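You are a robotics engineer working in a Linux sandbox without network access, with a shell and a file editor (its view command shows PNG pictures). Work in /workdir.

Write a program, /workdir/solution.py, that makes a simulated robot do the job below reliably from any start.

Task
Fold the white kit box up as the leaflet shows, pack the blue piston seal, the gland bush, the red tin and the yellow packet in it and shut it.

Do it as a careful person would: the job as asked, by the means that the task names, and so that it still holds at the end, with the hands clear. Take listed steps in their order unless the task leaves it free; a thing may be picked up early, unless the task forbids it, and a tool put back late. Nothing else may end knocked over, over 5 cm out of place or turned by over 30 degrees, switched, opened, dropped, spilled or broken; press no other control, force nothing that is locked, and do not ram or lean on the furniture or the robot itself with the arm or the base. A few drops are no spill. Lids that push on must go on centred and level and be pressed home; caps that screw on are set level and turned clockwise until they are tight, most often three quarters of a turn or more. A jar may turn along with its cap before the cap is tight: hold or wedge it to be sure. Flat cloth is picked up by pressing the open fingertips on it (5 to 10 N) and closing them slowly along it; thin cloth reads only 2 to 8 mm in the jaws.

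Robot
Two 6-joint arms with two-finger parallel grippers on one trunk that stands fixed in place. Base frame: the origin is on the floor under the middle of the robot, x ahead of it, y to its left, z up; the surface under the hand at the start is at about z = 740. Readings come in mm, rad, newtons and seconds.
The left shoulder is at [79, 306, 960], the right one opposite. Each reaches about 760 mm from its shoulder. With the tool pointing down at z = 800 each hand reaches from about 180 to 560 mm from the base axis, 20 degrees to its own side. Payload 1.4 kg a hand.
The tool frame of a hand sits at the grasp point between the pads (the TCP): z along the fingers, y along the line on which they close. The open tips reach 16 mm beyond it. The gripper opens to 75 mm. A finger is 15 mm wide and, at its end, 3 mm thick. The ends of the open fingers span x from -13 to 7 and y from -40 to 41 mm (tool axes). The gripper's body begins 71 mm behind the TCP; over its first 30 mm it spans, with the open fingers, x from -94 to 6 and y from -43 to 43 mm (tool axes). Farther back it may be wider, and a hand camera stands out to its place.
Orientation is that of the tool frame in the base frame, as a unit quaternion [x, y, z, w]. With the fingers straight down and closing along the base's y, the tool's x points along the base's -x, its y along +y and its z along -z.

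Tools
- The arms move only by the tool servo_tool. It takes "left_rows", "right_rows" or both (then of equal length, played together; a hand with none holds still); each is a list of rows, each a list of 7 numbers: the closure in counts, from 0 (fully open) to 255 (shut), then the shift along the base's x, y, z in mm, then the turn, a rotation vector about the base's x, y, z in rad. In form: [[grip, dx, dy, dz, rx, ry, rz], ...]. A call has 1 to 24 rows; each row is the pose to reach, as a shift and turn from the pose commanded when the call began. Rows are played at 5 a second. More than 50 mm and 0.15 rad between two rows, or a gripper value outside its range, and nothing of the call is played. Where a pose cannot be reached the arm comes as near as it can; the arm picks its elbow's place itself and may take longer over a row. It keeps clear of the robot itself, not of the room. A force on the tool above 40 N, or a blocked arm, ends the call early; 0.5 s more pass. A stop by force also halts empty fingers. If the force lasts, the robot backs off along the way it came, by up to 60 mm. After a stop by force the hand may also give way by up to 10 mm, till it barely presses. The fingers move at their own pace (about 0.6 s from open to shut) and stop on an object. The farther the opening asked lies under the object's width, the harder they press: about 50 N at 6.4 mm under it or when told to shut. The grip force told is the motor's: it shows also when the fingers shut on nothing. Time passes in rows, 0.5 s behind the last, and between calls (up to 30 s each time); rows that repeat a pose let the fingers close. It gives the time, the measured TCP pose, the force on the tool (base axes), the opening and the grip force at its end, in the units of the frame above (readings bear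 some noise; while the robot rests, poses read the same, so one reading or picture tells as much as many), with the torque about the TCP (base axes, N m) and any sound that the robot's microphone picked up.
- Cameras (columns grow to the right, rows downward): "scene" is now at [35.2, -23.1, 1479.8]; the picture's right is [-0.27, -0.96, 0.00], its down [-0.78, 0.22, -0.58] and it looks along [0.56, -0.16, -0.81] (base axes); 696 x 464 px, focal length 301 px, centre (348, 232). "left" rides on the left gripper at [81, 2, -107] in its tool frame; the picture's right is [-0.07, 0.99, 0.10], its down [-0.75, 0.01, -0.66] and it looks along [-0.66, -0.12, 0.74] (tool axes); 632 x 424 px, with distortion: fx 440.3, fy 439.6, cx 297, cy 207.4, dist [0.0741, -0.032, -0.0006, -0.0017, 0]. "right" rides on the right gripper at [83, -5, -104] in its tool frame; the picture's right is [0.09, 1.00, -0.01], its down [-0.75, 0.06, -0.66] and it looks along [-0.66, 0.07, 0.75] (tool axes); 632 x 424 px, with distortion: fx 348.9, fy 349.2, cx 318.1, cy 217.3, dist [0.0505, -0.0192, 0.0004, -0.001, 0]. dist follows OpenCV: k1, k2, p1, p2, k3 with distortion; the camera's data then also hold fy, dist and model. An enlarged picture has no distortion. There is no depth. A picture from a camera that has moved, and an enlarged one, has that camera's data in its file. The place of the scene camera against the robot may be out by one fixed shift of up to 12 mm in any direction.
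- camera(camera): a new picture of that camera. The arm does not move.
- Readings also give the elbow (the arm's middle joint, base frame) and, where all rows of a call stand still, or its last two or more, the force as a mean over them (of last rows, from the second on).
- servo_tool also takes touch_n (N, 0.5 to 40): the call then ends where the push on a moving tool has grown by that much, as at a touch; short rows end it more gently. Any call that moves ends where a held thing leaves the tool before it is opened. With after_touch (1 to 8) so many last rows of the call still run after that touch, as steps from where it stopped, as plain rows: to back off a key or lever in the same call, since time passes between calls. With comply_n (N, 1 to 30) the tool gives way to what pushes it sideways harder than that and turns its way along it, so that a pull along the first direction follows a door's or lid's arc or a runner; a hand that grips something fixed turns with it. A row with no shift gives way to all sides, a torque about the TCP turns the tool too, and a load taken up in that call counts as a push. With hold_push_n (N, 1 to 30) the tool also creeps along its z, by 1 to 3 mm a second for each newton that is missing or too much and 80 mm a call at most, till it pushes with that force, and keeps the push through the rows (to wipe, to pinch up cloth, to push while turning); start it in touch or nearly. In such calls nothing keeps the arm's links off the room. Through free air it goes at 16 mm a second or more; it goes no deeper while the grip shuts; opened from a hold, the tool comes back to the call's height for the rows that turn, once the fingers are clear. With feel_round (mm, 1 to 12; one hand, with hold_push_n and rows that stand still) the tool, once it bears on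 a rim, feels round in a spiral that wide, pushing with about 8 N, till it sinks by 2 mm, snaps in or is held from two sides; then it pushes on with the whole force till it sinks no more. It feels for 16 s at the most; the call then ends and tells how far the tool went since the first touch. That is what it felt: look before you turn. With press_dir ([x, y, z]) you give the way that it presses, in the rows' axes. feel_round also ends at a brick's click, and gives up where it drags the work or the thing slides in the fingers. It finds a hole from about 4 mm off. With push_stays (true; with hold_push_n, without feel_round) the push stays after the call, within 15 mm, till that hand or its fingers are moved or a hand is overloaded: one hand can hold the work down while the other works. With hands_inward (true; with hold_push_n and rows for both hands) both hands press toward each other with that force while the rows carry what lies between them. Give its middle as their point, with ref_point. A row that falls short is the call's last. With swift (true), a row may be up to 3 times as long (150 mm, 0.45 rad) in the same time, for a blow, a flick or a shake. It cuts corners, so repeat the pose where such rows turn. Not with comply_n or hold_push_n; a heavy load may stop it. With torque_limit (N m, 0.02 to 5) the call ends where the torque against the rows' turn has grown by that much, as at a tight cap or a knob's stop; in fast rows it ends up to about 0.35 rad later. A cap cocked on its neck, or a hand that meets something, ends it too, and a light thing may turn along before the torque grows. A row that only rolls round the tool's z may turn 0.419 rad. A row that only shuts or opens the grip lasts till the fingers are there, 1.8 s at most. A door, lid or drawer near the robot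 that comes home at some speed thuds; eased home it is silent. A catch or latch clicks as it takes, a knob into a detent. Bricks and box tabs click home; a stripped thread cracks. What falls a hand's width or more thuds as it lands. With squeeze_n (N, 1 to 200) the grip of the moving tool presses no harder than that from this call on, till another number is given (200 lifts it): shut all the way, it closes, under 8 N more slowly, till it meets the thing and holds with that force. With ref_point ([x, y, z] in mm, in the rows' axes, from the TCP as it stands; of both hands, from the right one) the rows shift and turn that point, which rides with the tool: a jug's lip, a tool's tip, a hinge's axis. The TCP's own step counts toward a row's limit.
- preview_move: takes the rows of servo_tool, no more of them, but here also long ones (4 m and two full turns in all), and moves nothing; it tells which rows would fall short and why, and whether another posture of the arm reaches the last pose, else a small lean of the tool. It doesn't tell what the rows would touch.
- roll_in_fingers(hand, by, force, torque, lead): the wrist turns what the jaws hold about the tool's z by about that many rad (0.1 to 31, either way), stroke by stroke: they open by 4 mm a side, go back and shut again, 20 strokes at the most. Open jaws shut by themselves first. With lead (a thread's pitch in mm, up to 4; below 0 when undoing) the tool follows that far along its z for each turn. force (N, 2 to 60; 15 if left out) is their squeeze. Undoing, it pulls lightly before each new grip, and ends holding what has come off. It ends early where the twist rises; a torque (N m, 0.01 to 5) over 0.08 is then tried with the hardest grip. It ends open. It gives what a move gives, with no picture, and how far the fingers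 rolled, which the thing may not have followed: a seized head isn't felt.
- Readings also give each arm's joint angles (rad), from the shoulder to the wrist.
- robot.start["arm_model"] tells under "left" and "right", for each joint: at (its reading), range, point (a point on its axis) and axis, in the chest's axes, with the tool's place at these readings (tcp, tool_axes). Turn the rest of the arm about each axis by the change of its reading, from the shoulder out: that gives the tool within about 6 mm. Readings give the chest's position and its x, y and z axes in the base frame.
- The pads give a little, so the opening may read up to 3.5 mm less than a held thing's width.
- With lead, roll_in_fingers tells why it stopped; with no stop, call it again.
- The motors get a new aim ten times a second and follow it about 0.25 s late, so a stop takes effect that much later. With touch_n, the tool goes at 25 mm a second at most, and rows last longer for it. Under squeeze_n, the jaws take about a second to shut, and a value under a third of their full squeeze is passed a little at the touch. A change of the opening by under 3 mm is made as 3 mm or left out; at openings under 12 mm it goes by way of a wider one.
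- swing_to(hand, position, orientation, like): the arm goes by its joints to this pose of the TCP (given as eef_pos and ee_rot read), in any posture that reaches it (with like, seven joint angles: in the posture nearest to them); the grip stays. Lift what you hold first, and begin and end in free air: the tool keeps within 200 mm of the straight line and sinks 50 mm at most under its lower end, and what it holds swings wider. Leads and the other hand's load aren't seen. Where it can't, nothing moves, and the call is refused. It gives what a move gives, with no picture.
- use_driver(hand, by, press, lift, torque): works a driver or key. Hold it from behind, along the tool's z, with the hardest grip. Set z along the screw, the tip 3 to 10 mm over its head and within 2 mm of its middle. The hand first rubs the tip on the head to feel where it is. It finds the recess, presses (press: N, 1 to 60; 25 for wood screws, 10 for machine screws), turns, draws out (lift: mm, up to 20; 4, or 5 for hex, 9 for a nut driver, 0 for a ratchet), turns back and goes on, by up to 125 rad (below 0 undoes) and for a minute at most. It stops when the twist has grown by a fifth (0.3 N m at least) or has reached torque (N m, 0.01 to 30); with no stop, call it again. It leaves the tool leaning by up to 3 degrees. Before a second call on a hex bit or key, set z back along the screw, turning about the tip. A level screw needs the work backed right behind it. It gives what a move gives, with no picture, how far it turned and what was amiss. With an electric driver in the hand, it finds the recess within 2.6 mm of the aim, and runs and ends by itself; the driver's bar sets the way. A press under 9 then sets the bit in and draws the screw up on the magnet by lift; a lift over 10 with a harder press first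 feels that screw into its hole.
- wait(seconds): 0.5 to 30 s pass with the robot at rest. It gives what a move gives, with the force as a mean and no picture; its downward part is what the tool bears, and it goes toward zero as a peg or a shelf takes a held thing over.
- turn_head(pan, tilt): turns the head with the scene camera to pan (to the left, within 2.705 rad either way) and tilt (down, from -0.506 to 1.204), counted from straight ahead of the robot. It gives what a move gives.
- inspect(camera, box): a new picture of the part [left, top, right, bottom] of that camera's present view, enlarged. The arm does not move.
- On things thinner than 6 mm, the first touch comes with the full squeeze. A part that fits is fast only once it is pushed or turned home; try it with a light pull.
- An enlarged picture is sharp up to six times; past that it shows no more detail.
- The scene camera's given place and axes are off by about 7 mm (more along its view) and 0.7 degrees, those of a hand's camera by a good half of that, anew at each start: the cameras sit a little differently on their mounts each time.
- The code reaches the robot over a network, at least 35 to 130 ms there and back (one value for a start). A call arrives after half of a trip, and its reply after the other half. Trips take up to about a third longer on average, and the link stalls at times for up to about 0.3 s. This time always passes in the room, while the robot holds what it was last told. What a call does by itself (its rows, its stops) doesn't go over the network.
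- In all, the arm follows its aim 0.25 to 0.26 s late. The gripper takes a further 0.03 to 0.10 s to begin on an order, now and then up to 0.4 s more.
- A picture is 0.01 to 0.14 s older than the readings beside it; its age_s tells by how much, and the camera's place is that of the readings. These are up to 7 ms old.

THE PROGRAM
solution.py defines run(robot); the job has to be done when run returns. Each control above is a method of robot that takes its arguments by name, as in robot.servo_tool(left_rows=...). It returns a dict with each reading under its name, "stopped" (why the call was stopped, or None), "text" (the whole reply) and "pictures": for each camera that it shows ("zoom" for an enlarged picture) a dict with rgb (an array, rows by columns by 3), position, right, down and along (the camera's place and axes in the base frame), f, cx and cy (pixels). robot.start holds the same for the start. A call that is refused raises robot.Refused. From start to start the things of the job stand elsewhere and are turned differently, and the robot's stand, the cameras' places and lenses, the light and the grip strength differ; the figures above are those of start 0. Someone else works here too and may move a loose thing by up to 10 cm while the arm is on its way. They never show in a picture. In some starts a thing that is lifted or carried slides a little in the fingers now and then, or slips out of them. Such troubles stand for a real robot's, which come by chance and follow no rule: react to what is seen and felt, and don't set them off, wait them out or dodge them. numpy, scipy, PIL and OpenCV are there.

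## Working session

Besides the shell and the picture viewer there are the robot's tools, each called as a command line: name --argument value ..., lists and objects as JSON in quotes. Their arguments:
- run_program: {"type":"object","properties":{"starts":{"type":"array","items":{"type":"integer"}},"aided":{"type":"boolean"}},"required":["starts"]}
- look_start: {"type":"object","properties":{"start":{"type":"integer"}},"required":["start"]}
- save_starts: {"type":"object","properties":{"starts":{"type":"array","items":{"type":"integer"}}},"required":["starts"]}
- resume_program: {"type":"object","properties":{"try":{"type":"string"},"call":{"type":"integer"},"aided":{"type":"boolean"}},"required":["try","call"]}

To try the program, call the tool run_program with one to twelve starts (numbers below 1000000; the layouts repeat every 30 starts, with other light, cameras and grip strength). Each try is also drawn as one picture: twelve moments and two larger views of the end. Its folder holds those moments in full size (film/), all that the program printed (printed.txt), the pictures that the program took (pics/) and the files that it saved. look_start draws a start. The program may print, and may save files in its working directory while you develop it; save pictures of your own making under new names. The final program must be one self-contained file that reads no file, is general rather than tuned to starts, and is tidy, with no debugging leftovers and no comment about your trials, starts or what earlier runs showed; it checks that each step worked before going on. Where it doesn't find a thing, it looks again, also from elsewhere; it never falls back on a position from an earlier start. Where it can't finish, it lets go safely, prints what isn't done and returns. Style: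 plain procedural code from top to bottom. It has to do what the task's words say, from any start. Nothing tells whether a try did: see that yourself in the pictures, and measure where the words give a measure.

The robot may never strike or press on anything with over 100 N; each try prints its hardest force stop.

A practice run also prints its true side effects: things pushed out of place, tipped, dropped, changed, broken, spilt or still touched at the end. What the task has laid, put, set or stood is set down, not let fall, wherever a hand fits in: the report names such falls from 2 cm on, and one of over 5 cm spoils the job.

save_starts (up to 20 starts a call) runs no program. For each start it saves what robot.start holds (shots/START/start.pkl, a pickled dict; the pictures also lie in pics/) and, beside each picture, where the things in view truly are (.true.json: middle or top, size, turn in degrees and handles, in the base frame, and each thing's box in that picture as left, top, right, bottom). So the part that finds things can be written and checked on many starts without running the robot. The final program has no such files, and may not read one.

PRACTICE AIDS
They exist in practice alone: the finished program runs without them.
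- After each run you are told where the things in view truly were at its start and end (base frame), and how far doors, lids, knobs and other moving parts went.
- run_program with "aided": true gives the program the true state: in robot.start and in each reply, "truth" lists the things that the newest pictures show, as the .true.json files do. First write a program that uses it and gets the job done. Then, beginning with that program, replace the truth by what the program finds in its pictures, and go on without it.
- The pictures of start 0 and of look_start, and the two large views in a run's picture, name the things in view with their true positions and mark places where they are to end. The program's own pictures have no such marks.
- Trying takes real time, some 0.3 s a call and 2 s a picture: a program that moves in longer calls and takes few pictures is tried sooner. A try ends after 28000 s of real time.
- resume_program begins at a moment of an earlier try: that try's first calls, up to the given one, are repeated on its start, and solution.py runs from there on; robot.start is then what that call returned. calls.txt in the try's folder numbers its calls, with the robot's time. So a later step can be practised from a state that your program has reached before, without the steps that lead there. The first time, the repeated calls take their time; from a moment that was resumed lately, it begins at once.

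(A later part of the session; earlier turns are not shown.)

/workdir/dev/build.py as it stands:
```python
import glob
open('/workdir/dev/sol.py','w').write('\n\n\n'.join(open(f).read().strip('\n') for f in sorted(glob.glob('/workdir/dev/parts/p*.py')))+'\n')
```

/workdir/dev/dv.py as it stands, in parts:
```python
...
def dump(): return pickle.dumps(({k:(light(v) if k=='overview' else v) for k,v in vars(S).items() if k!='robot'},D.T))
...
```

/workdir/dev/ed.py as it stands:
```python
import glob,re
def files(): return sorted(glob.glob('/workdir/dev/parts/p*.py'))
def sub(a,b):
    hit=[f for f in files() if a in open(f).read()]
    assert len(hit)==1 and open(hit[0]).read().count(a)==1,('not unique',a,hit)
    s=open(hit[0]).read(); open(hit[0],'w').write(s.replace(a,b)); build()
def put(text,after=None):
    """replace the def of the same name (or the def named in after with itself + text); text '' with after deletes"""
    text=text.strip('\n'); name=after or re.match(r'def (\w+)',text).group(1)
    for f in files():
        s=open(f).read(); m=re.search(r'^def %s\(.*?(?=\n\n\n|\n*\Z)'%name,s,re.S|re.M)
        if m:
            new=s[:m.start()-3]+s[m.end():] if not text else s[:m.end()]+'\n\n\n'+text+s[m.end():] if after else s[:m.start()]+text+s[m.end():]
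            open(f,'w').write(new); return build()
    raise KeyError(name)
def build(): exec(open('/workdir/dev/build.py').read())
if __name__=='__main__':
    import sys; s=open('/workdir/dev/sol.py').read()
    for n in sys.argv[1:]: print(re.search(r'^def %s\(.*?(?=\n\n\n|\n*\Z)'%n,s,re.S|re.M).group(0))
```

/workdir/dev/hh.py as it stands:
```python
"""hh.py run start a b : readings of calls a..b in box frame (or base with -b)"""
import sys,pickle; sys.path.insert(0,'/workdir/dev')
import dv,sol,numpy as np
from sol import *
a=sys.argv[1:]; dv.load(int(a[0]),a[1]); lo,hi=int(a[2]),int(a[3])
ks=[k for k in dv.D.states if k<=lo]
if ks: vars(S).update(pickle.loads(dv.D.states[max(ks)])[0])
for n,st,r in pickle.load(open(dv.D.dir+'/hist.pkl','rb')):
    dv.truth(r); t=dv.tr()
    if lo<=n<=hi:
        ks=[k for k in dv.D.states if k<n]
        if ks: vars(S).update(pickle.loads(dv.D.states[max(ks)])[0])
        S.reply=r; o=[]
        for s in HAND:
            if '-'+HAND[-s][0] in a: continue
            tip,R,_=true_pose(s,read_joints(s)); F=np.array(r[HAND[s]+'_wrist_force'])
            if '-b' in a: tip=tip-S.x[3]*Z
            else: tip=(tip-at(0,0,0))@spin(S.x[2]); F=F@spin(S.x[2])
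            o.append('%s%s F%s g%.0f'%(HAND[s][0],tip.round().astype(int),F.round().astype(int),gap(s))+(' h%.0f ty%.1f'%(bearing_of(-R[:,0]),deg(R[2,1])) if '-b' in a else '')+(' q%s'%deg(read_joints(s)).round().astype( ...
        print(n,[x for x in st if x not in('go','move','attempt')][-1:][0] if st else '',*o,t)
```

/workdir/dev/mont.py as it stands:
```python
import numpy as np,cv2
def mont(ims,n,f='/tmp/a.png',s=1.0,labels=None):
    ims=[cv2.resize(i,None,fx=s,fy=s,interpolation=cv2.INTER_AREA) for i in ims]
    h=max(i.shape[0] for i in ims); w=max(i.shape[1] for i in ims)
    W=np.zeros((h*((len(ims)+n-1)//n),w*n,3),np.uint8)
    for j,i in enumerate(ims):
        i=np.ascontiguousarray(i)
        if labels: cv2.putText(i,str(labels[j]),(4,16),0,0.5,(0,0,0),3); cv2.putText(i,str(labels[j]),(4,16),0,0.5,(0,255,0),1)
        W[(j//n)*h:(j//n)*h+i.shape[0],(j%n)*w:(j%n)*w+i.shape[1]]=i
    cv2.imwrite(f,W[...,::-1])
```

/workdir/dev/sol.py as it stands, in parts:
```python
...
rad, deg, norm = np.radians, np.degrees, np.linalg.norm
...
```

```bash
cd /workdir && python3 dev/ed.py roll_front latch_front look_at_front look leave_edge see_blank; sed -n 425,446p runs/122_start164/calls.txt; ls runs/122_start164/film
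```

```text
def roll_front(s, again):
    """Roll the inner wall over the ears with one finger, till the double wall stands between the jaws."""
    def on_inner(off, *folds):
        a = np.cumsum(folds)
        return -74 - cs(a) @ [45, 6.9, 33] - off * sn(a[2]), sn(a) @ [45, 6.9, 33] - off * cs(a[2])

    pin_for_front(s)
    start = _, top, inner = [angle(name) for name in FRONT]
    if sum(start) > 225:
        go(s, *rise(s, 90), *[at_front(s, (-50, z), 45, 4) for z in (90, 50, 11)], speed=15)
        return
    go(s, *rise(s, 110), at_front(s, (on_inner(22, *start)[0], 110), 0, 20),
       *[at_front(s, on_inner(off, *start), 0, 20) for off in (22, 15, 8)], speed=20)
    if not again:
        stages = [(on_inner(6, 62, top + 3, inner), 0, 20, (.7, 0)), (on_inner(6, 76, top + 5, inner), 0, 20, (.7, 0)),
                  (on_inner(5, 84, top + 10, inner + 3), 0, 20, (1, -1)),
                  (on_inner(4, 90, top + 20, inner + 5), 15, 18, (1, -2)),
                  (on_inner(3, 90, 70, 7), 50, 14, (1, -3)), (on_inner(2, 90, 88, 10), 55, 10, (0, -5)),
                  (on_inner(2, 90, 100, 15), 55, 8, (-1, -6)), (on_inner(1, 90, 103, 28), 45, 6, (-2, -7))]
    else:
        # Once rolled, the creases are too limp to keep the outer wall up, so the other finger does that.
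        stages = [((-73, 62), 0, 8, (0, 0)), ((-73, 61), 50, 8, (0, 0)), ((-73, 59), 50, 32, (0, 0)),
                  ((-66, 61), 44, 36, (.7, 0)), ((-55, 61), 42, 35, (1, 0)), ((-44, 57), 39, 32, (1, -1)),
                  ((-44, 46), 35, 18, (1, -4)), ((-43, 38), 35, 10, (1, -9)), ((-44, 30), 34, 8, (0, -8))]
    extra = 0 * Z
    for yz, opening, lean, push in stages + [(on_inner(0, 90, 100, 43), 30, 4, (0, -7))]:
        tip, R, _ = at_front(s, yz, opening, lean)
        push = along(0, *push) + extra
        go(s, (tip + .4 * push, R, opening, push), speed=8)
        extra = extra + .5 * stiffness(s) @ along(*(aim(s)[0] - tip_now(s)) @ spin(S.x[2]) * [0, 1, 1])
        extra *= 3 / max(3, norm(extra))
def latch_front(s):
    """Take the double wall loosely, press on its top with the other hand and pinch its foot till the tabs click."""
    before = S.clicks
    for opening in (22, 16, 11, 6):
        width = max(opening, 9.7)
        go(s, *[(*at_front(s, (width - 75.4, 11), width, 2)[:2], opening, -4 * Z)] * 2)
    R, (tip, Q) = tool([s * sn(26), sn(4), -cs(26)], [-s * sn(8), -cs(8), 0]), aim(s)
    go(-s, *rise(-s), (at(-s * 60, -69, 70), R), (at(-s * 60, -69, 52), R), (at(-s * 60, -69, 47), R, 0, -24 * Z),
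       speed=20, ramp=6)
    for squeeze, down in [(9, 10), (13, 14), (18, 20)]:
        if S.clicks < before + 2:
            go(s, *[(tip, Q, 0, -down * Z)] * 6, squeeze_n=squeeze)
    go(s, *[(tip, Q, 0, -6 * Z)] * 4, squeeze_n=5)
    go(s, *[(tip, Q, 40)] * 2, squeeze_n=200)
    park(-s)
def look_at_front(s, *changed):
    """Look at the front panels from the side; with no folds given, they may stand in any way."""
    go(s, *rise(s, 80), (at(s * 135, -115, 80), tool(-Z, [s, -.2, 0]), 75))
    if not changed:
        folds = likely_front([take(0, np.array([at(*p) for p in product((-120, 120), (-180, 90), (0, 80))])), take(s)])
        changed = [(name, fold - d, fold + d) for name, fold, d in zip(FRONT, folds, (8, 14, 14))]
    look(*changed, hands=[s])
def look(*changed, hands=()):
    """See how the box lies now, and tell whether the hands could stay where they were for that.

    For each fold that may have moved much, changed holds its name and its lowest and highest angle.
    """
    rocks = {S.x[ROCK], .88 * S.x[ROCK]}
    if fit_box(changed, hands, rocks, 24, 12, 4) or fit_box(changed, hands, rocks, 128, 32, 8):
        return True
    let_go()
    clear_view(-1, 1)
    if not fit_box(changed, (), {k * angle("back") * (angle("back") > 10) for k in (0, .88, 1)}, 160, 48, 8):
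        raise Stuck("the box is not to be seen")
    return False
def leave_edge():
    """Slide the box away from the table's edge, which a fingertip would meet instead of the card's."""
    pose = S.x[:3]
    slide(np.linspace(pose, [*placed(pose, (0, 40 - front_room(pose))), pose[2]], 7), None)
def see_blank():
    """Find the flat blank anywhere on the table."""
    for _ in range(3):
        S.overview = take(0)
        x, _, _ = refine([S.overview], find_blank(S.overview), loosen({0: 20, 1: 20, 2: 5}), (10, 7, 5))
        view = take(0, edge_points(x, S.overview["position"])[0])
        x, cov, share = refine([view], np.r_[x[:3], S.x[3:]], loosen({0: 20, 1: 20, 2: 5}), start=x)
        if share > .6:
            S.x, S.cov = x, cov
            return
        clear_view(-1, 1)
    raise Stuck("the flat box is not to be seen")
425 382.3 s servo_tool
426 382.4 s preview_move
427 384.2 s servo_tool
428 384.3 s preview_move
429 386.1 s servo_tool
430 386.2 s inspect
431 386.3 s camera
432 387.6 s preview_move
433 392.4 s servo_tool
434 392.5 s inspect
435 392.8 s preview_move
436 396.7 s servo_tool
437 396.8 s preview_move
438 398.2 s servo_tool
439 398.3 s preview_move
440 399.5 s servo_tool
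441 399.6 s preview_move
442 403.2 s servo_tool
443 403.3 s preview_move
444 405.5 s servo_tool
445 405.6 s preview_move
446 408.0 s servo_tool
00_0s.png
01_8s.png
02_40s.png
03_64s.png
04_86s.png
05_110s.png
06_145s.png
07_178s.png
08_223s.png
09_276s.png
10_369s.png
11_442s.png
```

```bash
cd /workdir; cmp solution.py dev/good_112.py && echo restored; grep -n "slide" runs/123_start170/log.txt | cut -c1-150 | tail -45
```

```text
restored
12:155 slide -90 [443.9 -92.  -99. ]
14:169 slide None [ 430.  -120.  -101.8]
16:183 slide None [ 430.  -120.  -100.8]
18:197 slide None [ 430. -120. -102.]
20:211 slide None [ 430.  -120.  -100.9]
22:225 slide None [ 430.  -120.  -102.1]
24:239 slide None [ 430.  -120.  -101.1]
26:253 slide None [ 430.  -120.  -102.1]
28:267 slide None [ 430. -120. -101.]
30:281 slide None [ 430.  -120.  -101.9]
32:295 slide None [ 430.  -120.  -100.9]
34:309 slide None [ 430.  -120.  -102.1]
36:323 slide None [ 430.  -120.  -100.9]
38:337 slide None [ 430.  -120.  -102.1]
40:351 slide None [ 430.  -120.  -100.9]
42:365 slide None [ 430.  -120.  -102.1]
44:379 slide None [ 430.  -120.  -101.1]
46:393 slide None [ 430.  -120.  -102.3]
48:407 slide None [ 430.  -120.  -101.1]
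50:421 slide None [ 430.  -120.  -102.2]
52:PRINT Gave up because the blank does not slide to its place. Not done: fold the box, pack the blue piston seal, pack the gland bush, pack the red t
```

```bash
cd /workdir && cat dev/pm.py | head -30; python3 dev/ed.py pin_for_front at_front raise_front crease_top lift_front; python3 dev/pm.py 122_start164 3 1 467_ 468_ 472_ 486_ 487_ f:11
```

```text
"""pm.py run_start cols scale name... : montage of a run's pictures (f:NN for film)"""
import sys,glob,cv2
sys.path.insert(0,'/workdir/dev')
from mont import mont
d='/workdir/runs/'+sys.argv[1]
fs=[glob.glob(d+'/film/'+n[2:]+'*')[0] if n[:2]=='f:' else glob.glob(d+'/pics/'+n+'*.png')[0] for n in sys.argv[4:]]
mont([cv2.resize(cv2.imread(f)[...,::-1],(632,424),interpolation=cv2.INTER_AREA) for f in fs],int(sys.argv[2]),s=float(sys.argv[3]),labels=sys.argv[4:])
def pin_for_front(s):
    pin(-s, -s * 4, 28, 25, ahead=3, brace=(0, -2))
def at_front(s, yz, opening, lean):
    """A waypoint with the jaws across the front wall and the inner fingertip at yz."""
    R = tool([-s * .35, sn(lean), -cs(lean)], [s, 0, 0])
    return at(s * 45, *yz) + s * R[:, 1] * opening / 2, R, opening
def raise_front(s):
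    """Scoop up the inner wall, grip it and carry it up, which sets the front wall's crease."""
    def pose(front, lean):
        return (at(s * 25, -74 - 45 * cs(front) - 18 * sn(lean), 45 * sn(front) + 18 * cs(lean)),
                tool([-s * .4, sn(lean), -cs(lean)], [s, 0, 0]))

    pin_for_front(s)
    tip, R = pose(0, 20)
    go(s, (at(s * 25, -152, 70), R, 60), (at(s * 25, -152, 17), R), (at(s * 25, -140, 17), R, 45),
       (tip, R, 20), (tip, R, 8), speed=20)
    go(s, *[(tip, R, 0)] * 2)
    go(s, *[(*pose(front, lean), 0, 5 * along(0, sn(front), cs(front)))
            for front, lean in [(20, 20), (40, 17), (60, 10), (88, 0), (88, 0)]], speed=6)
    tip = pose(60, 0)[0]
    go(s, pose(88, 0), (tip, pose(0, 10)[1], 30), (tip + 50 * Z, R), speed=15)
def crease_top(s):
    """Straddle the raised front panels and press the lowest one down, so that the other finger bends the upper ones."""
    def pose(front, off, opening, lean, force=0):
        R = tool([-s * .3, sn(lean), -cs(lean)], [s, 0, 0])
        tip = at(s * 45, -77 - 34 * cs(front), 34 * sn(front) + off) + s * R[:, 1] * opening / 2
        return tip, R, opening, -force * Z

    pin_for_front(s)
    front = angle("front")
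    width = 60 * cs(front + 15)
    go(s, *rise(s, 95), pose(front, 70, 65, 15), pose(front, 25, 65, 15), pose(front, 6, 60, 15), speed=20)
    settle(s)
    go(s, pose(front, 4, 60, 15), *[pose(front, 4, width, 15)] * 2)
    go(s, *[pose(front * (1 - u), 3, width - 3 * u, 15 * (1 - u), 8 + 14 * u) for u in (.2, .4, .6, .8, 1, 1, 1)],
       speed=6)
    go(s, pose(10, 5, width, 5), *[pose(10, 8, 60, 10)] * 2, pose(10, 70, 60, 10), ramp=8)
def lift_front(s, inward):
    """Lift the front panels by their edge and swing them upright, so that they spring back half way."""
    pin(-s, -s * 10, 20, 25, out=37, ahead=-2, turn=27, brace=(0, -3))
    fold = lift_edge(s, (s * 14, -74, 0), (0, -1, 0), 93.5, (s, 0, 0), angle("front"), inward, lean=9)
    if fold:
        go(s, *[(at(s * 14, -52 - 92 * cs(a), 92 * sn(a) - 2), tool([-s * sn(a / 4), sn(9), -1], [s, 0, 0]), 44,
                 2 * along(0, sn(a), cs(a)) + 4 * along(0, cs(a), -sn(a))) for a in np.linspace(fold, 92, 6)], speed=12)
    tip, R = tip_now(s) if fold else aim(s)[0], aim(s)[1]
    go(s, (tip + along(0, -5, 5), R), (tip + along(0, -20, 25), R), speed=15, ramp=6)
```

View /tmp/a.png

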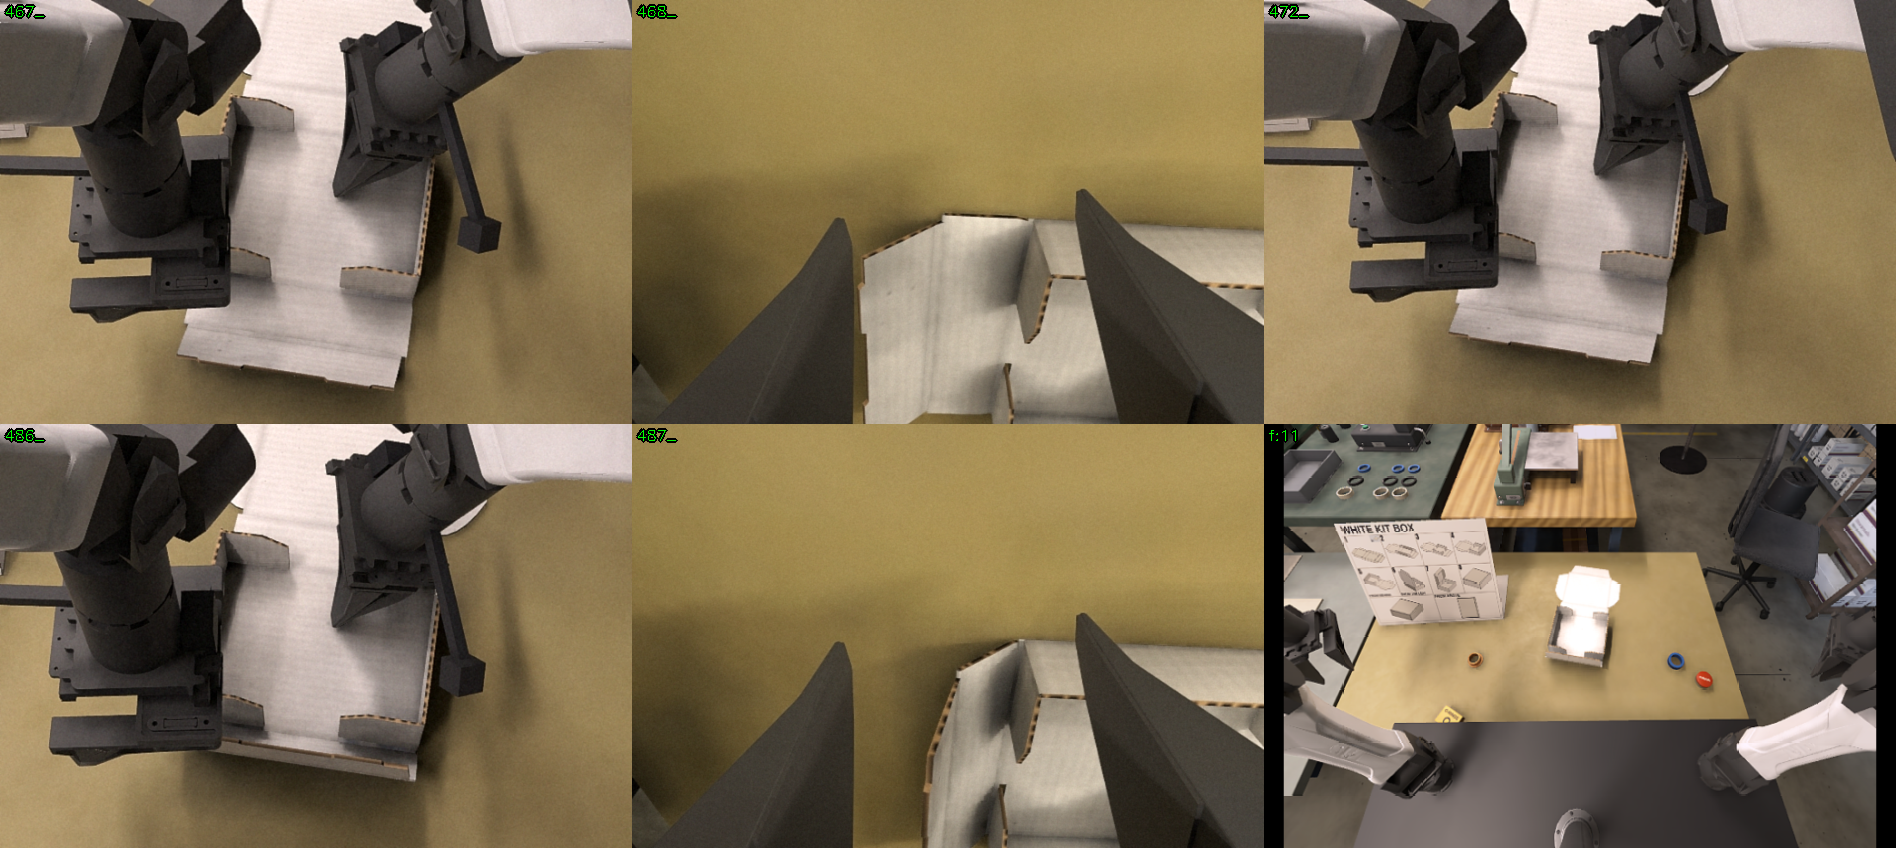

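```bash
cd /workdir && sed -n 8,24p runs/123_start170/log.txt | cut -c1-220; python3 dev/hh.py 123 170 183 212 -b
```

```text
98 put [ 456.  -352.   172.5   18. ] [ 465. -345.   51.]
113 close b [24.9 85.1] [90.0, 18.0]
127 pick t97 [472, -26, -118, 0]  | l e[ 1 -1 -1] F[0 0 1] g48
143 put [432.  272.  175.7  18. ] [ 432.  279. -118.]
155 slide -90 [443.9 -92.  -99. ]
157 blank 0.96 [ 442.  -112.8 -101.8]
169 slide None [ 430.  -120.  -101.8]
171 blank 0.95 [ 411.6 -129.4 -100.8]
183 slide None [ 430.  -120.  -100.8]
185 blank 0.95 [ 447.1 -113.2 -102. ]
197 slide None [ 430. -120. -102.]
199 blank 0.95 [ 411.1 -129.2 -100.9]
211 slide None [ 430.  -120.  -100.9]
213 blank 0.95 [ 445.5 -113.4 -102.1]
225 slide None [ 430.  -120.  -102.1]
227 blank 0.93 [ 411.9 -128.5 -101.1]
239 slide None [ 430.  -120.  -101.1]
183 travel l[329 329 120] F[2 0 0] g0 h-0 ty0.5 r[ 331 -385  119] F[ 2 -1  0] g0 h1 ty-0.7 [456, -106, -101, 0] 
187 slide l[329 329 120] F[2 1 0] g0 h-0 ty0.5 r[ 331 -385  119] F[2 0 0] g0 h1 ty-0.7 [456, -106, -101, 0] 
189 travel l[329 329 120] F[2 0 0] g0 h-0 ty0.5 r[ 472 -118   64] F[-1 -1  0] g0 h24 ty-0.0 [456, -106, -101, 0] 
191 slide l[329 329 120] F[1 1 0] g0 h-0 ty0.5 r[ 424 -138   -2] F[-2 -2  9] g0 h24 ty-0.1 [415, -125, -100, 0] 
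193 slide l[329 329 120] F[2 0 0] g0 h-0 ty0.5 r[ 459 -122   23] F[-3 -1 -1] g0 h24 ty-0.2 [420, -122, -100, 0] 
195 stand_back l[329 329 120] F[1 0 1] g0 h-0 ty0.5 r[ 461 -122   88] F[-2 -1  0] g0 h24 ty-0.2 [420, -122, -100, 0] 
197 travel l[329 329 120] F[2 0 0] g0 h-0 ty0.5 r[ 330 -385  119] F[ 3 -1  1] g0 h1 ty-0.7 [420, -122, -100, 0] 
201 slide l[329 329 120] F[2 0 1] g0 h-0 ty0.5 r[ 330 -385  119] F[2 0 0] g0 h1 ty-0.7 [420, -122, -100, 0] 
203 travel l[329 329 120] F[2 0 1] g0 h-0 ty0.5 r[ 435 -134   64] F[-5 -3  0] g0 h24 ty-0.1 [420, -122, -100, 0] 
205 slide l[329 329 120] F[1 0 0] g0 h-0 ty0.5 r[ 474 -115   -3] F[-1 -1 10] g0 h24 ty0.1 [457, -105, -102, 0] 
207 slide l[329 329 120] F[2 0 1] g0 h-0 ty0.5 r[ 448 -127   22] F[3 1 0] g0 h24 ty-0.1 [454, -106, -102, 0] 
209 stand_back l[329 329 120] F[2 0 0] g0 h-0 ty0.5 r[ 449 -127   88] F[-1  0  0] g0 h24 ty-0.1 [454, -106, -102, 0] 
211 travel l[329 329 120] F[2 0 0] g0 h-0 ty0.5 r[ 331 -385  120] F[2 0 0] g0 h0 ty-0.6 [454, -106, -102, 0] 
```

```bash
cd /workdir; cat > solution.py <<'E'
import numpy as np, pickle
def run(robot):
    r = robot.start
    print(r["text"][:1500])
    z = robot.camera(camera="scene")
    z = robot.inspect(camera="scene", box=[240, 130, 480, 290])
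    for t in z.get("truth", []):
        if "kit" in t["name"]: print(t["name"], t.get("centre"), {k: v for k, v in t.items() if k in ("yaw", "angle", "value", "turned_to", "joint")})
    robot.camera(camera="left"); robot.camera(camera="right")
    pickle.dump({k: v for k, v in r.items() if k != "pictures"}, open("st.pkl", "wb"))
    pickle.dump(z.get("truth"), open("tr.pkl", "wb"))
E
cat > /tmp/ov.py <<'E'
import glob,re,numpy as np
for f in sorted(glob.glob('/workdir/runs/*/log.txt')):
    if int(f[14:17])<85: continue
    prev=None;goal=None;o=[]
    for l in open(f):
        m=re.match(r'\d+ (slide|blank) (\S+) \[(.*?)\]',l)
        if not m or m.group(2).startswith('t'): continue
        v=np.array(m.group(3).split(),float)
        if m.group(1)=='slide': goal=(m.group(2),v)
        else:
            if goal and prev is not None:
                d=goal[1]-prev
                if goal[0]=='None': n=np.linalg.norm(d[:2]); o.append('%d%+d'%(n,(v-goal[1])[:2]@d[:2]/n))
                else: o.append('T%d%+d'%(abs(d[2]),(v-goal[1])[2]*np.sign(d[2])))
            prev=v;goal=None
    if o: print(f[14:-8],*o)
E
python3 /tmp/ov.py
```

```text
085_start13 155-10
085_start14 113-4 T24-1 24+4
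085_start15 T12-3 37-5
085_start16 86+3
085_start17 T8+0 35+16 16+13 13+14 14+15 15+15 15+9
085_start19 T18-2 84+2
085_start20 T19-2
085_start21 T13+1 136-2
085_start25 26+9
085_start3 T9+0 46+7
085_start41 T20-3 34+5
085_start6 71+13 T29-2 141-6 T6+0 38-3
089_start22 76+7 T5+0 31+6
089_start23 T25-6 T31-4 T4-1 55-6
089_start24 64+3 T24-3 165-16 44+0 T9+0 52-2
089_start26 90+10 T17-2 16+0
089_start27 226-6
089_start28 T20-3 144-17 44-5 T7-2 45-5
089_start29 126+4
089_start33 T15-5 T5+0
089_start39 T15-2 36+15 T4+0 20+5
089_start43 146-6 T4+0 29-2
089_start44 111-1 T25-2 25+11 12+0
089_start48 T8-1 56+0
091_start22 76+7 T5+0 30+7
091_start23 T25-6 T30-3 28+0
091_start24 63+2 T23-2 165-13 44+0 T8-1 51-3
091_start26 72+11 T18-2 18+5
091_start27 226-7
091_start28 T19-2 138-13 44-11 T6-1 17-7
091_start29 126+1
091_start33 T15-5 T5+1
091_start39 T15-2 33+14 15+2
091_start43 147-6 T4-1 22+0
091_start44 91+4 T26-2 40+1
091_start48 T8-1 58+3
092_start52 96+3 T6+0 31+6
092_start53 T25-6 T31-3 34+9 T4+0 18+1
092_start54 T20-2 201-29 28+4 T7+0 47-6
092_start56 37+8 T19-2 49-3
092_start57 224-10
092_start58 72-9 T23-1 113-16 44-6 T6+0 28-6
092_start59 117+3
092_start63 14+10 T17-3 19+3
092_start69 T15+0 35+16 16+5
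092_start73 145-7
092_start74 85+1 T24-2 35+0 T4+0 21-4
092_start78 T9-1 65+4
096_start61 67+10 T29-5 T5-2 48+6
096_start62 40+6 T9+0 34-4
096_start64 44+10 T41+0 172-14 T39-3 181-9 T37-2 T40-5 T5+2 173-17 17+6
096_start65 T8+1 66+6
096_start67 145-14 T34-6 T6-2 123-10 T5-1 29-5
096_start68 T26-5 T5+1 108+4
096_start70 T9+0 123+0
096_start71 T20-3 34+5
096_start72 T37-7 T7+0 226-32 32+0 T4-1 20+2
096_start75 T13-2 45-4
096_start79 T17-1 90-2
096_start85 15+5
103_start101 T20-3 22+18 T4+0 14+10
103_start109 T18-2 86+2
115_start153 T15-5 T5-4 30+7 T4-3
119_start156 44+2 T28-4 T4-1 175-14 T4+0 34-7
119_start183 T15-5 T5-3 25+7 T4-3
121_start156 43+5 T28-4 T4-1 172-10 T4+0 33-5
121_start177 227-10 T4+1 38-2
121_start183 T15-5 T5-4 T4-3 24+10 T4-3
121_start186 84+5 T29-1 122-14 T4+1 40-7
121_start216 56+0 T28-3 160-7 T5+0 39-4
123_start164 90+8 T24-1 32+4
123_start170 T20-2 13+20 20+18 18+20 21+16 16+19 19+16 16+18 18+14 14+21 21+17 17+19 19+17 17+18 18+17 17+19 19+17 17+20 20+18 18+19
123_start172 101+4
```

resume_program --try "122_start164" --call 469 --aided true

```text
start 164: the program ran to its end; ended at 427 s after 4 calls; force stops 0; side effects: sk box is still touched; sk box inner is still touched; picture: runs/124_start164/film.png
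truly, at the start (base frame, mm): white kit box middle [331.0, 111.0, 741.0], turned -123.0 degrees; blue piston seal middle [339.0, -203.0, 749.0], turned 74.0 degrees; white kit box inside top [332.0, 110.0, 743.0], turned -123.0 degrees; gland bush middle [321.0, 300.0, 749.0], turned 29.0 degrees; red tin middle [272.0, -127.0, 749.0], turned 7.0 degrees; yellow packet middle [195.0, 356.0, 750.0], turned -120.0 degrees; white kit box right side middle [271.0, 19.0, 741.0], turned to 0.0 degrees (shut 90.0, open 0.0); white kit box left front ear middle [306.0, 256.0, 741.0], turned to -0.0 degrees (shut 90.0, open 0.0); white kit box right back ear middle [352.0, -33.0, 741.0], turned to 0.0 degrees (shut 90.0, open 0.0); white kit box left side middle [390.0, 203.0, 741.0], turned to 0.0 degrees (shut 90.0, open 0.0); white kit box front wall middle [249.0, 164.0, 741.0], turned to 0.0 degrees (shut 90.0, open 0.0); white kit box wall top middle [228.0, 178.0, 741.0], turned to 0.0 degrees (shut 90.0, open 0.0); white kit box right front ear middle [188.0, 73.0, 741.0], turned to -0.0 degrees (shut 90.0, open 0.0); white kit box inner wall middle [206.0, 191.0, 741.0], turned to 0.0 degrees (shut 90.0, open 0.0); white kit box back wall middle [412.0, 58.0, 742.0], turned to 0.0 degrees (shut 90.0, open 0.0); white kit box right lid wing middle [437.0, -76.0, 741.0], turned to 0.0 degrees (shut 90.0, open 0.0)
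truly, at the end (base frame, mm): white kit box middle [441.0, -2.0, 741.0], turned -100.0 degrees; blue piston seal middle [357.0, -315.0, 749.0], turned 52.0 degrees; white kit box inside top [443.0, -2.0, 743.0], turned -100.0 degrees; gland bush middle [368.0, 322.0, 749.0], turned -12.0 degrees; yellow packet middle [195.0, 356.0, 750.0], turned -120.0 degrees; white kit box left front ear middle [380.0, 67.0, 764.0], turned to 87.0 degrees (shut 90.0, open 0.0); white kit box right back ear middle [501.0, -75.0, 765.0], turned to 90.1 degrees (shut 90.0, open 0.0); white kit box front wall middle [355.0, 13.0, 759.0], turned to 52.3 degrees (shut 90.0, open 0.0); white kit box wall top middle [341.0, 15.0, 781.0], turned to 34.9 degrees (shut 90.0, open 0.0); white kit box back wall middle [537.0, -18.0, 741.0], turned to 0.0 degrees (shut 90.0, open 0.0); white kit box right side middle [427.0, -88.0, 764.0], turned to 88.0 degrees (shut 90.0, open 0.0); white kit box inner wall middle [339.0, 15.0, 806.0], turned to -1.9 degrees (shut 90.0, open 0.0); white kit box left back ear middle [521.0, 46.0, 764.0], turned to 89.7 degrees (shut 90.0, open 0.0); white kit box left side middle [456.0, 83.0, 764.0], turned to 89.6 degrees (shut 90.0, open 0.0); white kit box right front ear middle [362.0, -48.0, 765.0], turned to 90.6 degrees (shut 90.0, open 0.0); white kit box lid middle [627.0, -34.0, 742.0], turned to -0.0 degrees (shut 90.0, open 0.0)
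truly, parts that move: white kit box right side turns from 90 (shut) to 0 (open) degrees: 0 at the start, 0 to 161.2 on the way, 88 at the end; white kit box left front ear turns from 90 (shut) to 0 (open) degrees: -0 at the start, -78.4 to 172 on the way, 87 at the end; white kit box right back ear turns from 90 (shut) to 0 (open) degrees: 0 at the start, -78.9 to 172 on the way, 90.1 at the end; white kit box left side turns from 90 (shut) to 0 (open) degrees: 0 at the start, 0 to 160.9 on the way, 89.6 at the end; white kit box front wall turns from 90 (shut) to 0 (open) degrees: 0 at the start, 0 to 89.4 on the way, 52.3 at the end; white kit box wall top turns from 90 (shut) to 0 (open) degrees: 0 at the start, 0 to 60.7 on the way, 34.9 at the end; white kit box right front ear turns from 90 (shut) to 0 (open) degrees: -0 at the start, -78.9 to 172 on the way, 90.6 at the end; white kit box inner wall turns from 90 (shut) to 0 (open) degrees: 0 at the start, -7.3 to 17.4 on the way, -1.9 at the end
t: 426.1
left_eef_pos: [363.5, 61.6, 764.7]
left_ee_rot: [0.762, 0.622, -0.127, 0.126]
left_wrist_force: [-4.5, 3.0, 5.1]
left_moment: [-0.09, -0.03, -0.42]
left_finger_gap: 33.9
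left_gripper_force: 32.8
left_joint angles: [0.632, 0.611, 0.0, 1.93, 0.415, 1.262, -1.112]
left_elbow: [198.0, 199.0, 1175.9]
right_eef_pos: [456.4, -19.0, 754.3]
right_ee_rot: [-0.082, 0.959, 0.255, 0.092]
right_wrist_force: [1.8, -0.3, 27.0]
right_moment: [0.08, 0.0, 0.0]
right_finger_gap: 0.0
right_gripper_force: 42.5
right_joint angles: [0.45, 0.918, 0.0, 1.51, 0.333, 1.164, 0.36]
right_elbow: [267.1, -200.0, 1120.1]
left joints allow a turn about the tool's z of: [0.873, -3.316]
chest position: [-0.4, 0.1, 960.2]
chest axes: [[1.0, 0.0, 0.0005], [0.0, 1.0, 0.0], [-0.0005, 0.0, 1.0]]
head pan, tilt: [0.0, 1.051]
white kit box [441.0, -2.0, 741.0] {'yaw': -100.0}
white kit box inside None {'yaw': -100.0}
white kit box left front ear [380.0, 67.0, 764.0] {}
white kit box right back ear [501.0, -75.0, 765.0] {}
white kit box front wall [355.0, 13.0, 759.0] {}
white kit box wall top [341.0, 15.0, 781.0] {}
white kit box back wall [537.0, -18.0, 741.0] {}
white kit box right side [427.0, -88.0, 764.0] {}
white kit box inner wall [339.0, 15.0, 806.0] {}
white kit box left back ear [521.0, 46.0, 764.0] {}
white kit box left side [456.0, 83.0, 764.0] {}
white kit box right front ear [362.0, -48.0, 765.0] {}
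white kit box lid [627.0, -34.0, 742.0] {}
```

```bash
cd /workdir && cp solution.py /tmp/probe.py; cp dev/good_112.py solution.py; ls runs/124_start164/pics/*.png | tail -8; python3 dev/pm.py 124_start164 3 1 $(ls runs/124_start164/pics/*.png | tail -3 | xargs -n1 basename | sed 's/.png//')
```

```text
runs/124_start164/pics/513_scene.png
runs/124_start164/pics/514_zoom.png
runs/124_start164/pics/515_left.png
runs/124_start164/pics/516_right.png
```

View /tmp/a.png

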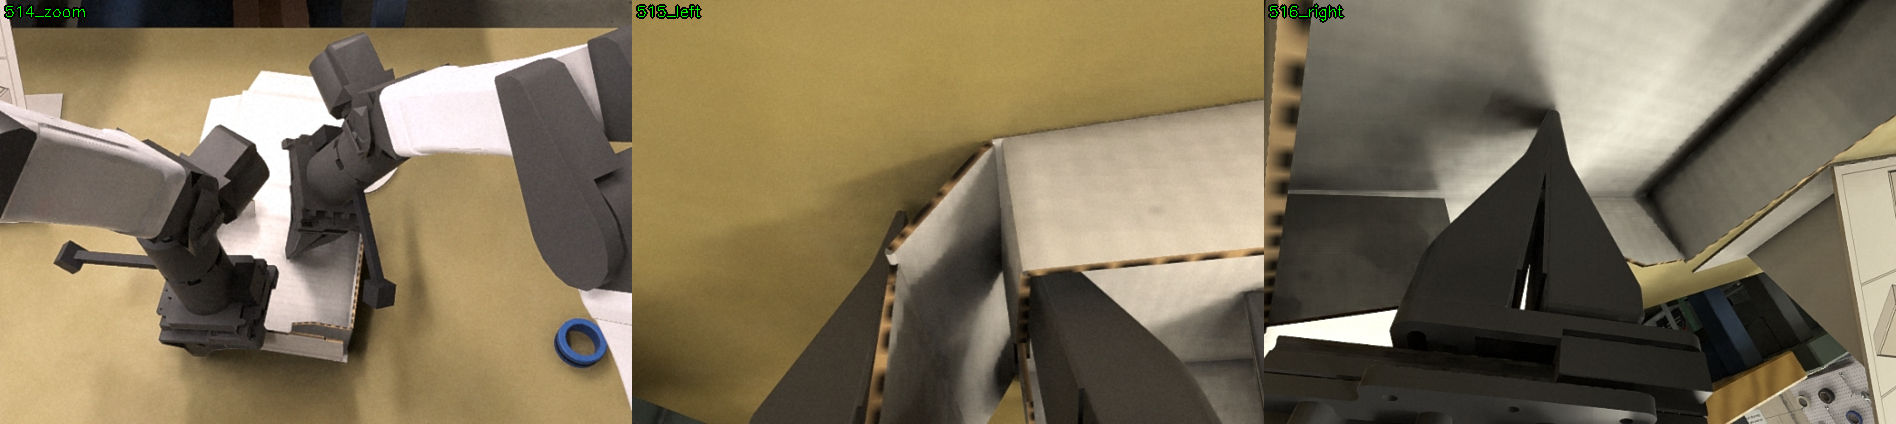

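```bash
cd /workdir && cmp solution.py dev/good_112.py && echo restored; python3 dev/ed.py survey calibrate clear_view stand_back fit_box; grep -n "S.drag\|def insist" dev/sol.py
```

```text
restored
def survey():
    """Find the blank, and learn roughly from it how the arms and the cameras are off."""
    clear_view(-1, 1)
    call("turn_head", pan=0, tilt=1.05)
    see_blank()
    map_table(S.overview)
    S.place = choose_place()
    S.lid_place = choose_lid_place()
    find_parts(PARTS)
    for x, y, height, lean in [(250, 380, 200, 10), (370, 330, 170, 0), (290, 190, 130, 0)]:
        paths = {}
        for s in HAND:
            d = at(0, 40, 0) - above(x, -s * y, 0)
            paths[s] = [(above(x, -s * y, height), upright(np.clip(bearing_of(d), -75, 75), lean))]
        move(paths)
        for s in HAND:
            if not steady(take(s)):
                see_blank()
def calibrate():
    """Look at the blank from the postures of the work to come, to learn exactly where the fingertips are."""
    park(-1, 1)
    for x, y, height, inward, ahead, camera in [
            (125, -90, 60, 10, 0, 125), (125, -110, 50, 22, 12, 90), (75, -40, 45, 31, 12, 25),
            (90, 70, 70, 48, 18, 0), (95, 112, 50, 30, 20, 0), (130, -20, 70, 0, 0, 0)]:
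        R = {s: tool([-s * sn(inward), sn(ahead), -cs(inward)], [s * sn(camera), -cs(camera), 0]) for s in HAND}
        move({s: [(at(s * x, y, height), R[s], 75)] for s in HAND})
        for s in HAND:
            if not steady(take(s)):
                see_blank()
    for s in HAND:
        feel_height(s)
def clear_view(*hands):
    """Take the hands out to the sides."""
    move({s: rise(s, 170) + [(above(220, -s * 520, 220), upright(-s * 30))] for s in hands})
def stand_back(s):
    """Take a hand out of the other one's way."""
    aside = 265 + max(0, -s * S.lid_place[1])
    if -s * aim(s)[0][1] < aside:
        go(s, *rise(s, 90))
        travel(s, above(330, -s * (aside + 60), 120), upright(0))
def fit_box(changed, hands, rocks, shift, turn, step):
    """Seek the box near where it was, standing or rocked back, and tell whether the pictures bear it out."""
    spread, start, fits = np.r_[6, 6, 3, np.zeros(len(S.x) - 3)], S.x.copy(), []
    spread[ROCK:SCENE.start] = abs(start[ROCK:SCENE.start]) > 10
    for name, low, high in changed:
        start[FOLD[name]], spread[FOLD[name]] = (low + high) / 2, min(5, (high - low) / 8)
    P = edge_points(start, S.overview["position"])[0][(EDGES[:, 2] < 150) | (start[FOLD["back"]] > 10)]
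    views = [take(0, np.vstack([P + d * (shift + 5) for d in np.vstack([np.eye(3), -np.eye(3)])]))]
    views += [take(s) for s in hands]
    for rock in rocks:
        start[ROCK], start[FOLD["back"]], spread[ROCK] = rock, rock or start[FOLD["back"]], rock > 0
        x = seek_pose(views, start, shift, turn, step)
        for reaches in [(6, 4, 3), (2.5, 2, 2)]:
            for fold in changed:
                x = seek_angle(views, x, *fold)
            x, _, share = refine(views, x, np.diag(spread ** 2), reaches, play=2)
        fits.append((share, x))
    share, x = max(fits, key=lambda fit: fit[0])
    x[UPRIGHT] = np.minimum(x[UPRIGHT], 93)
    if share > .5:
        S.x = x
    return share > .5
```

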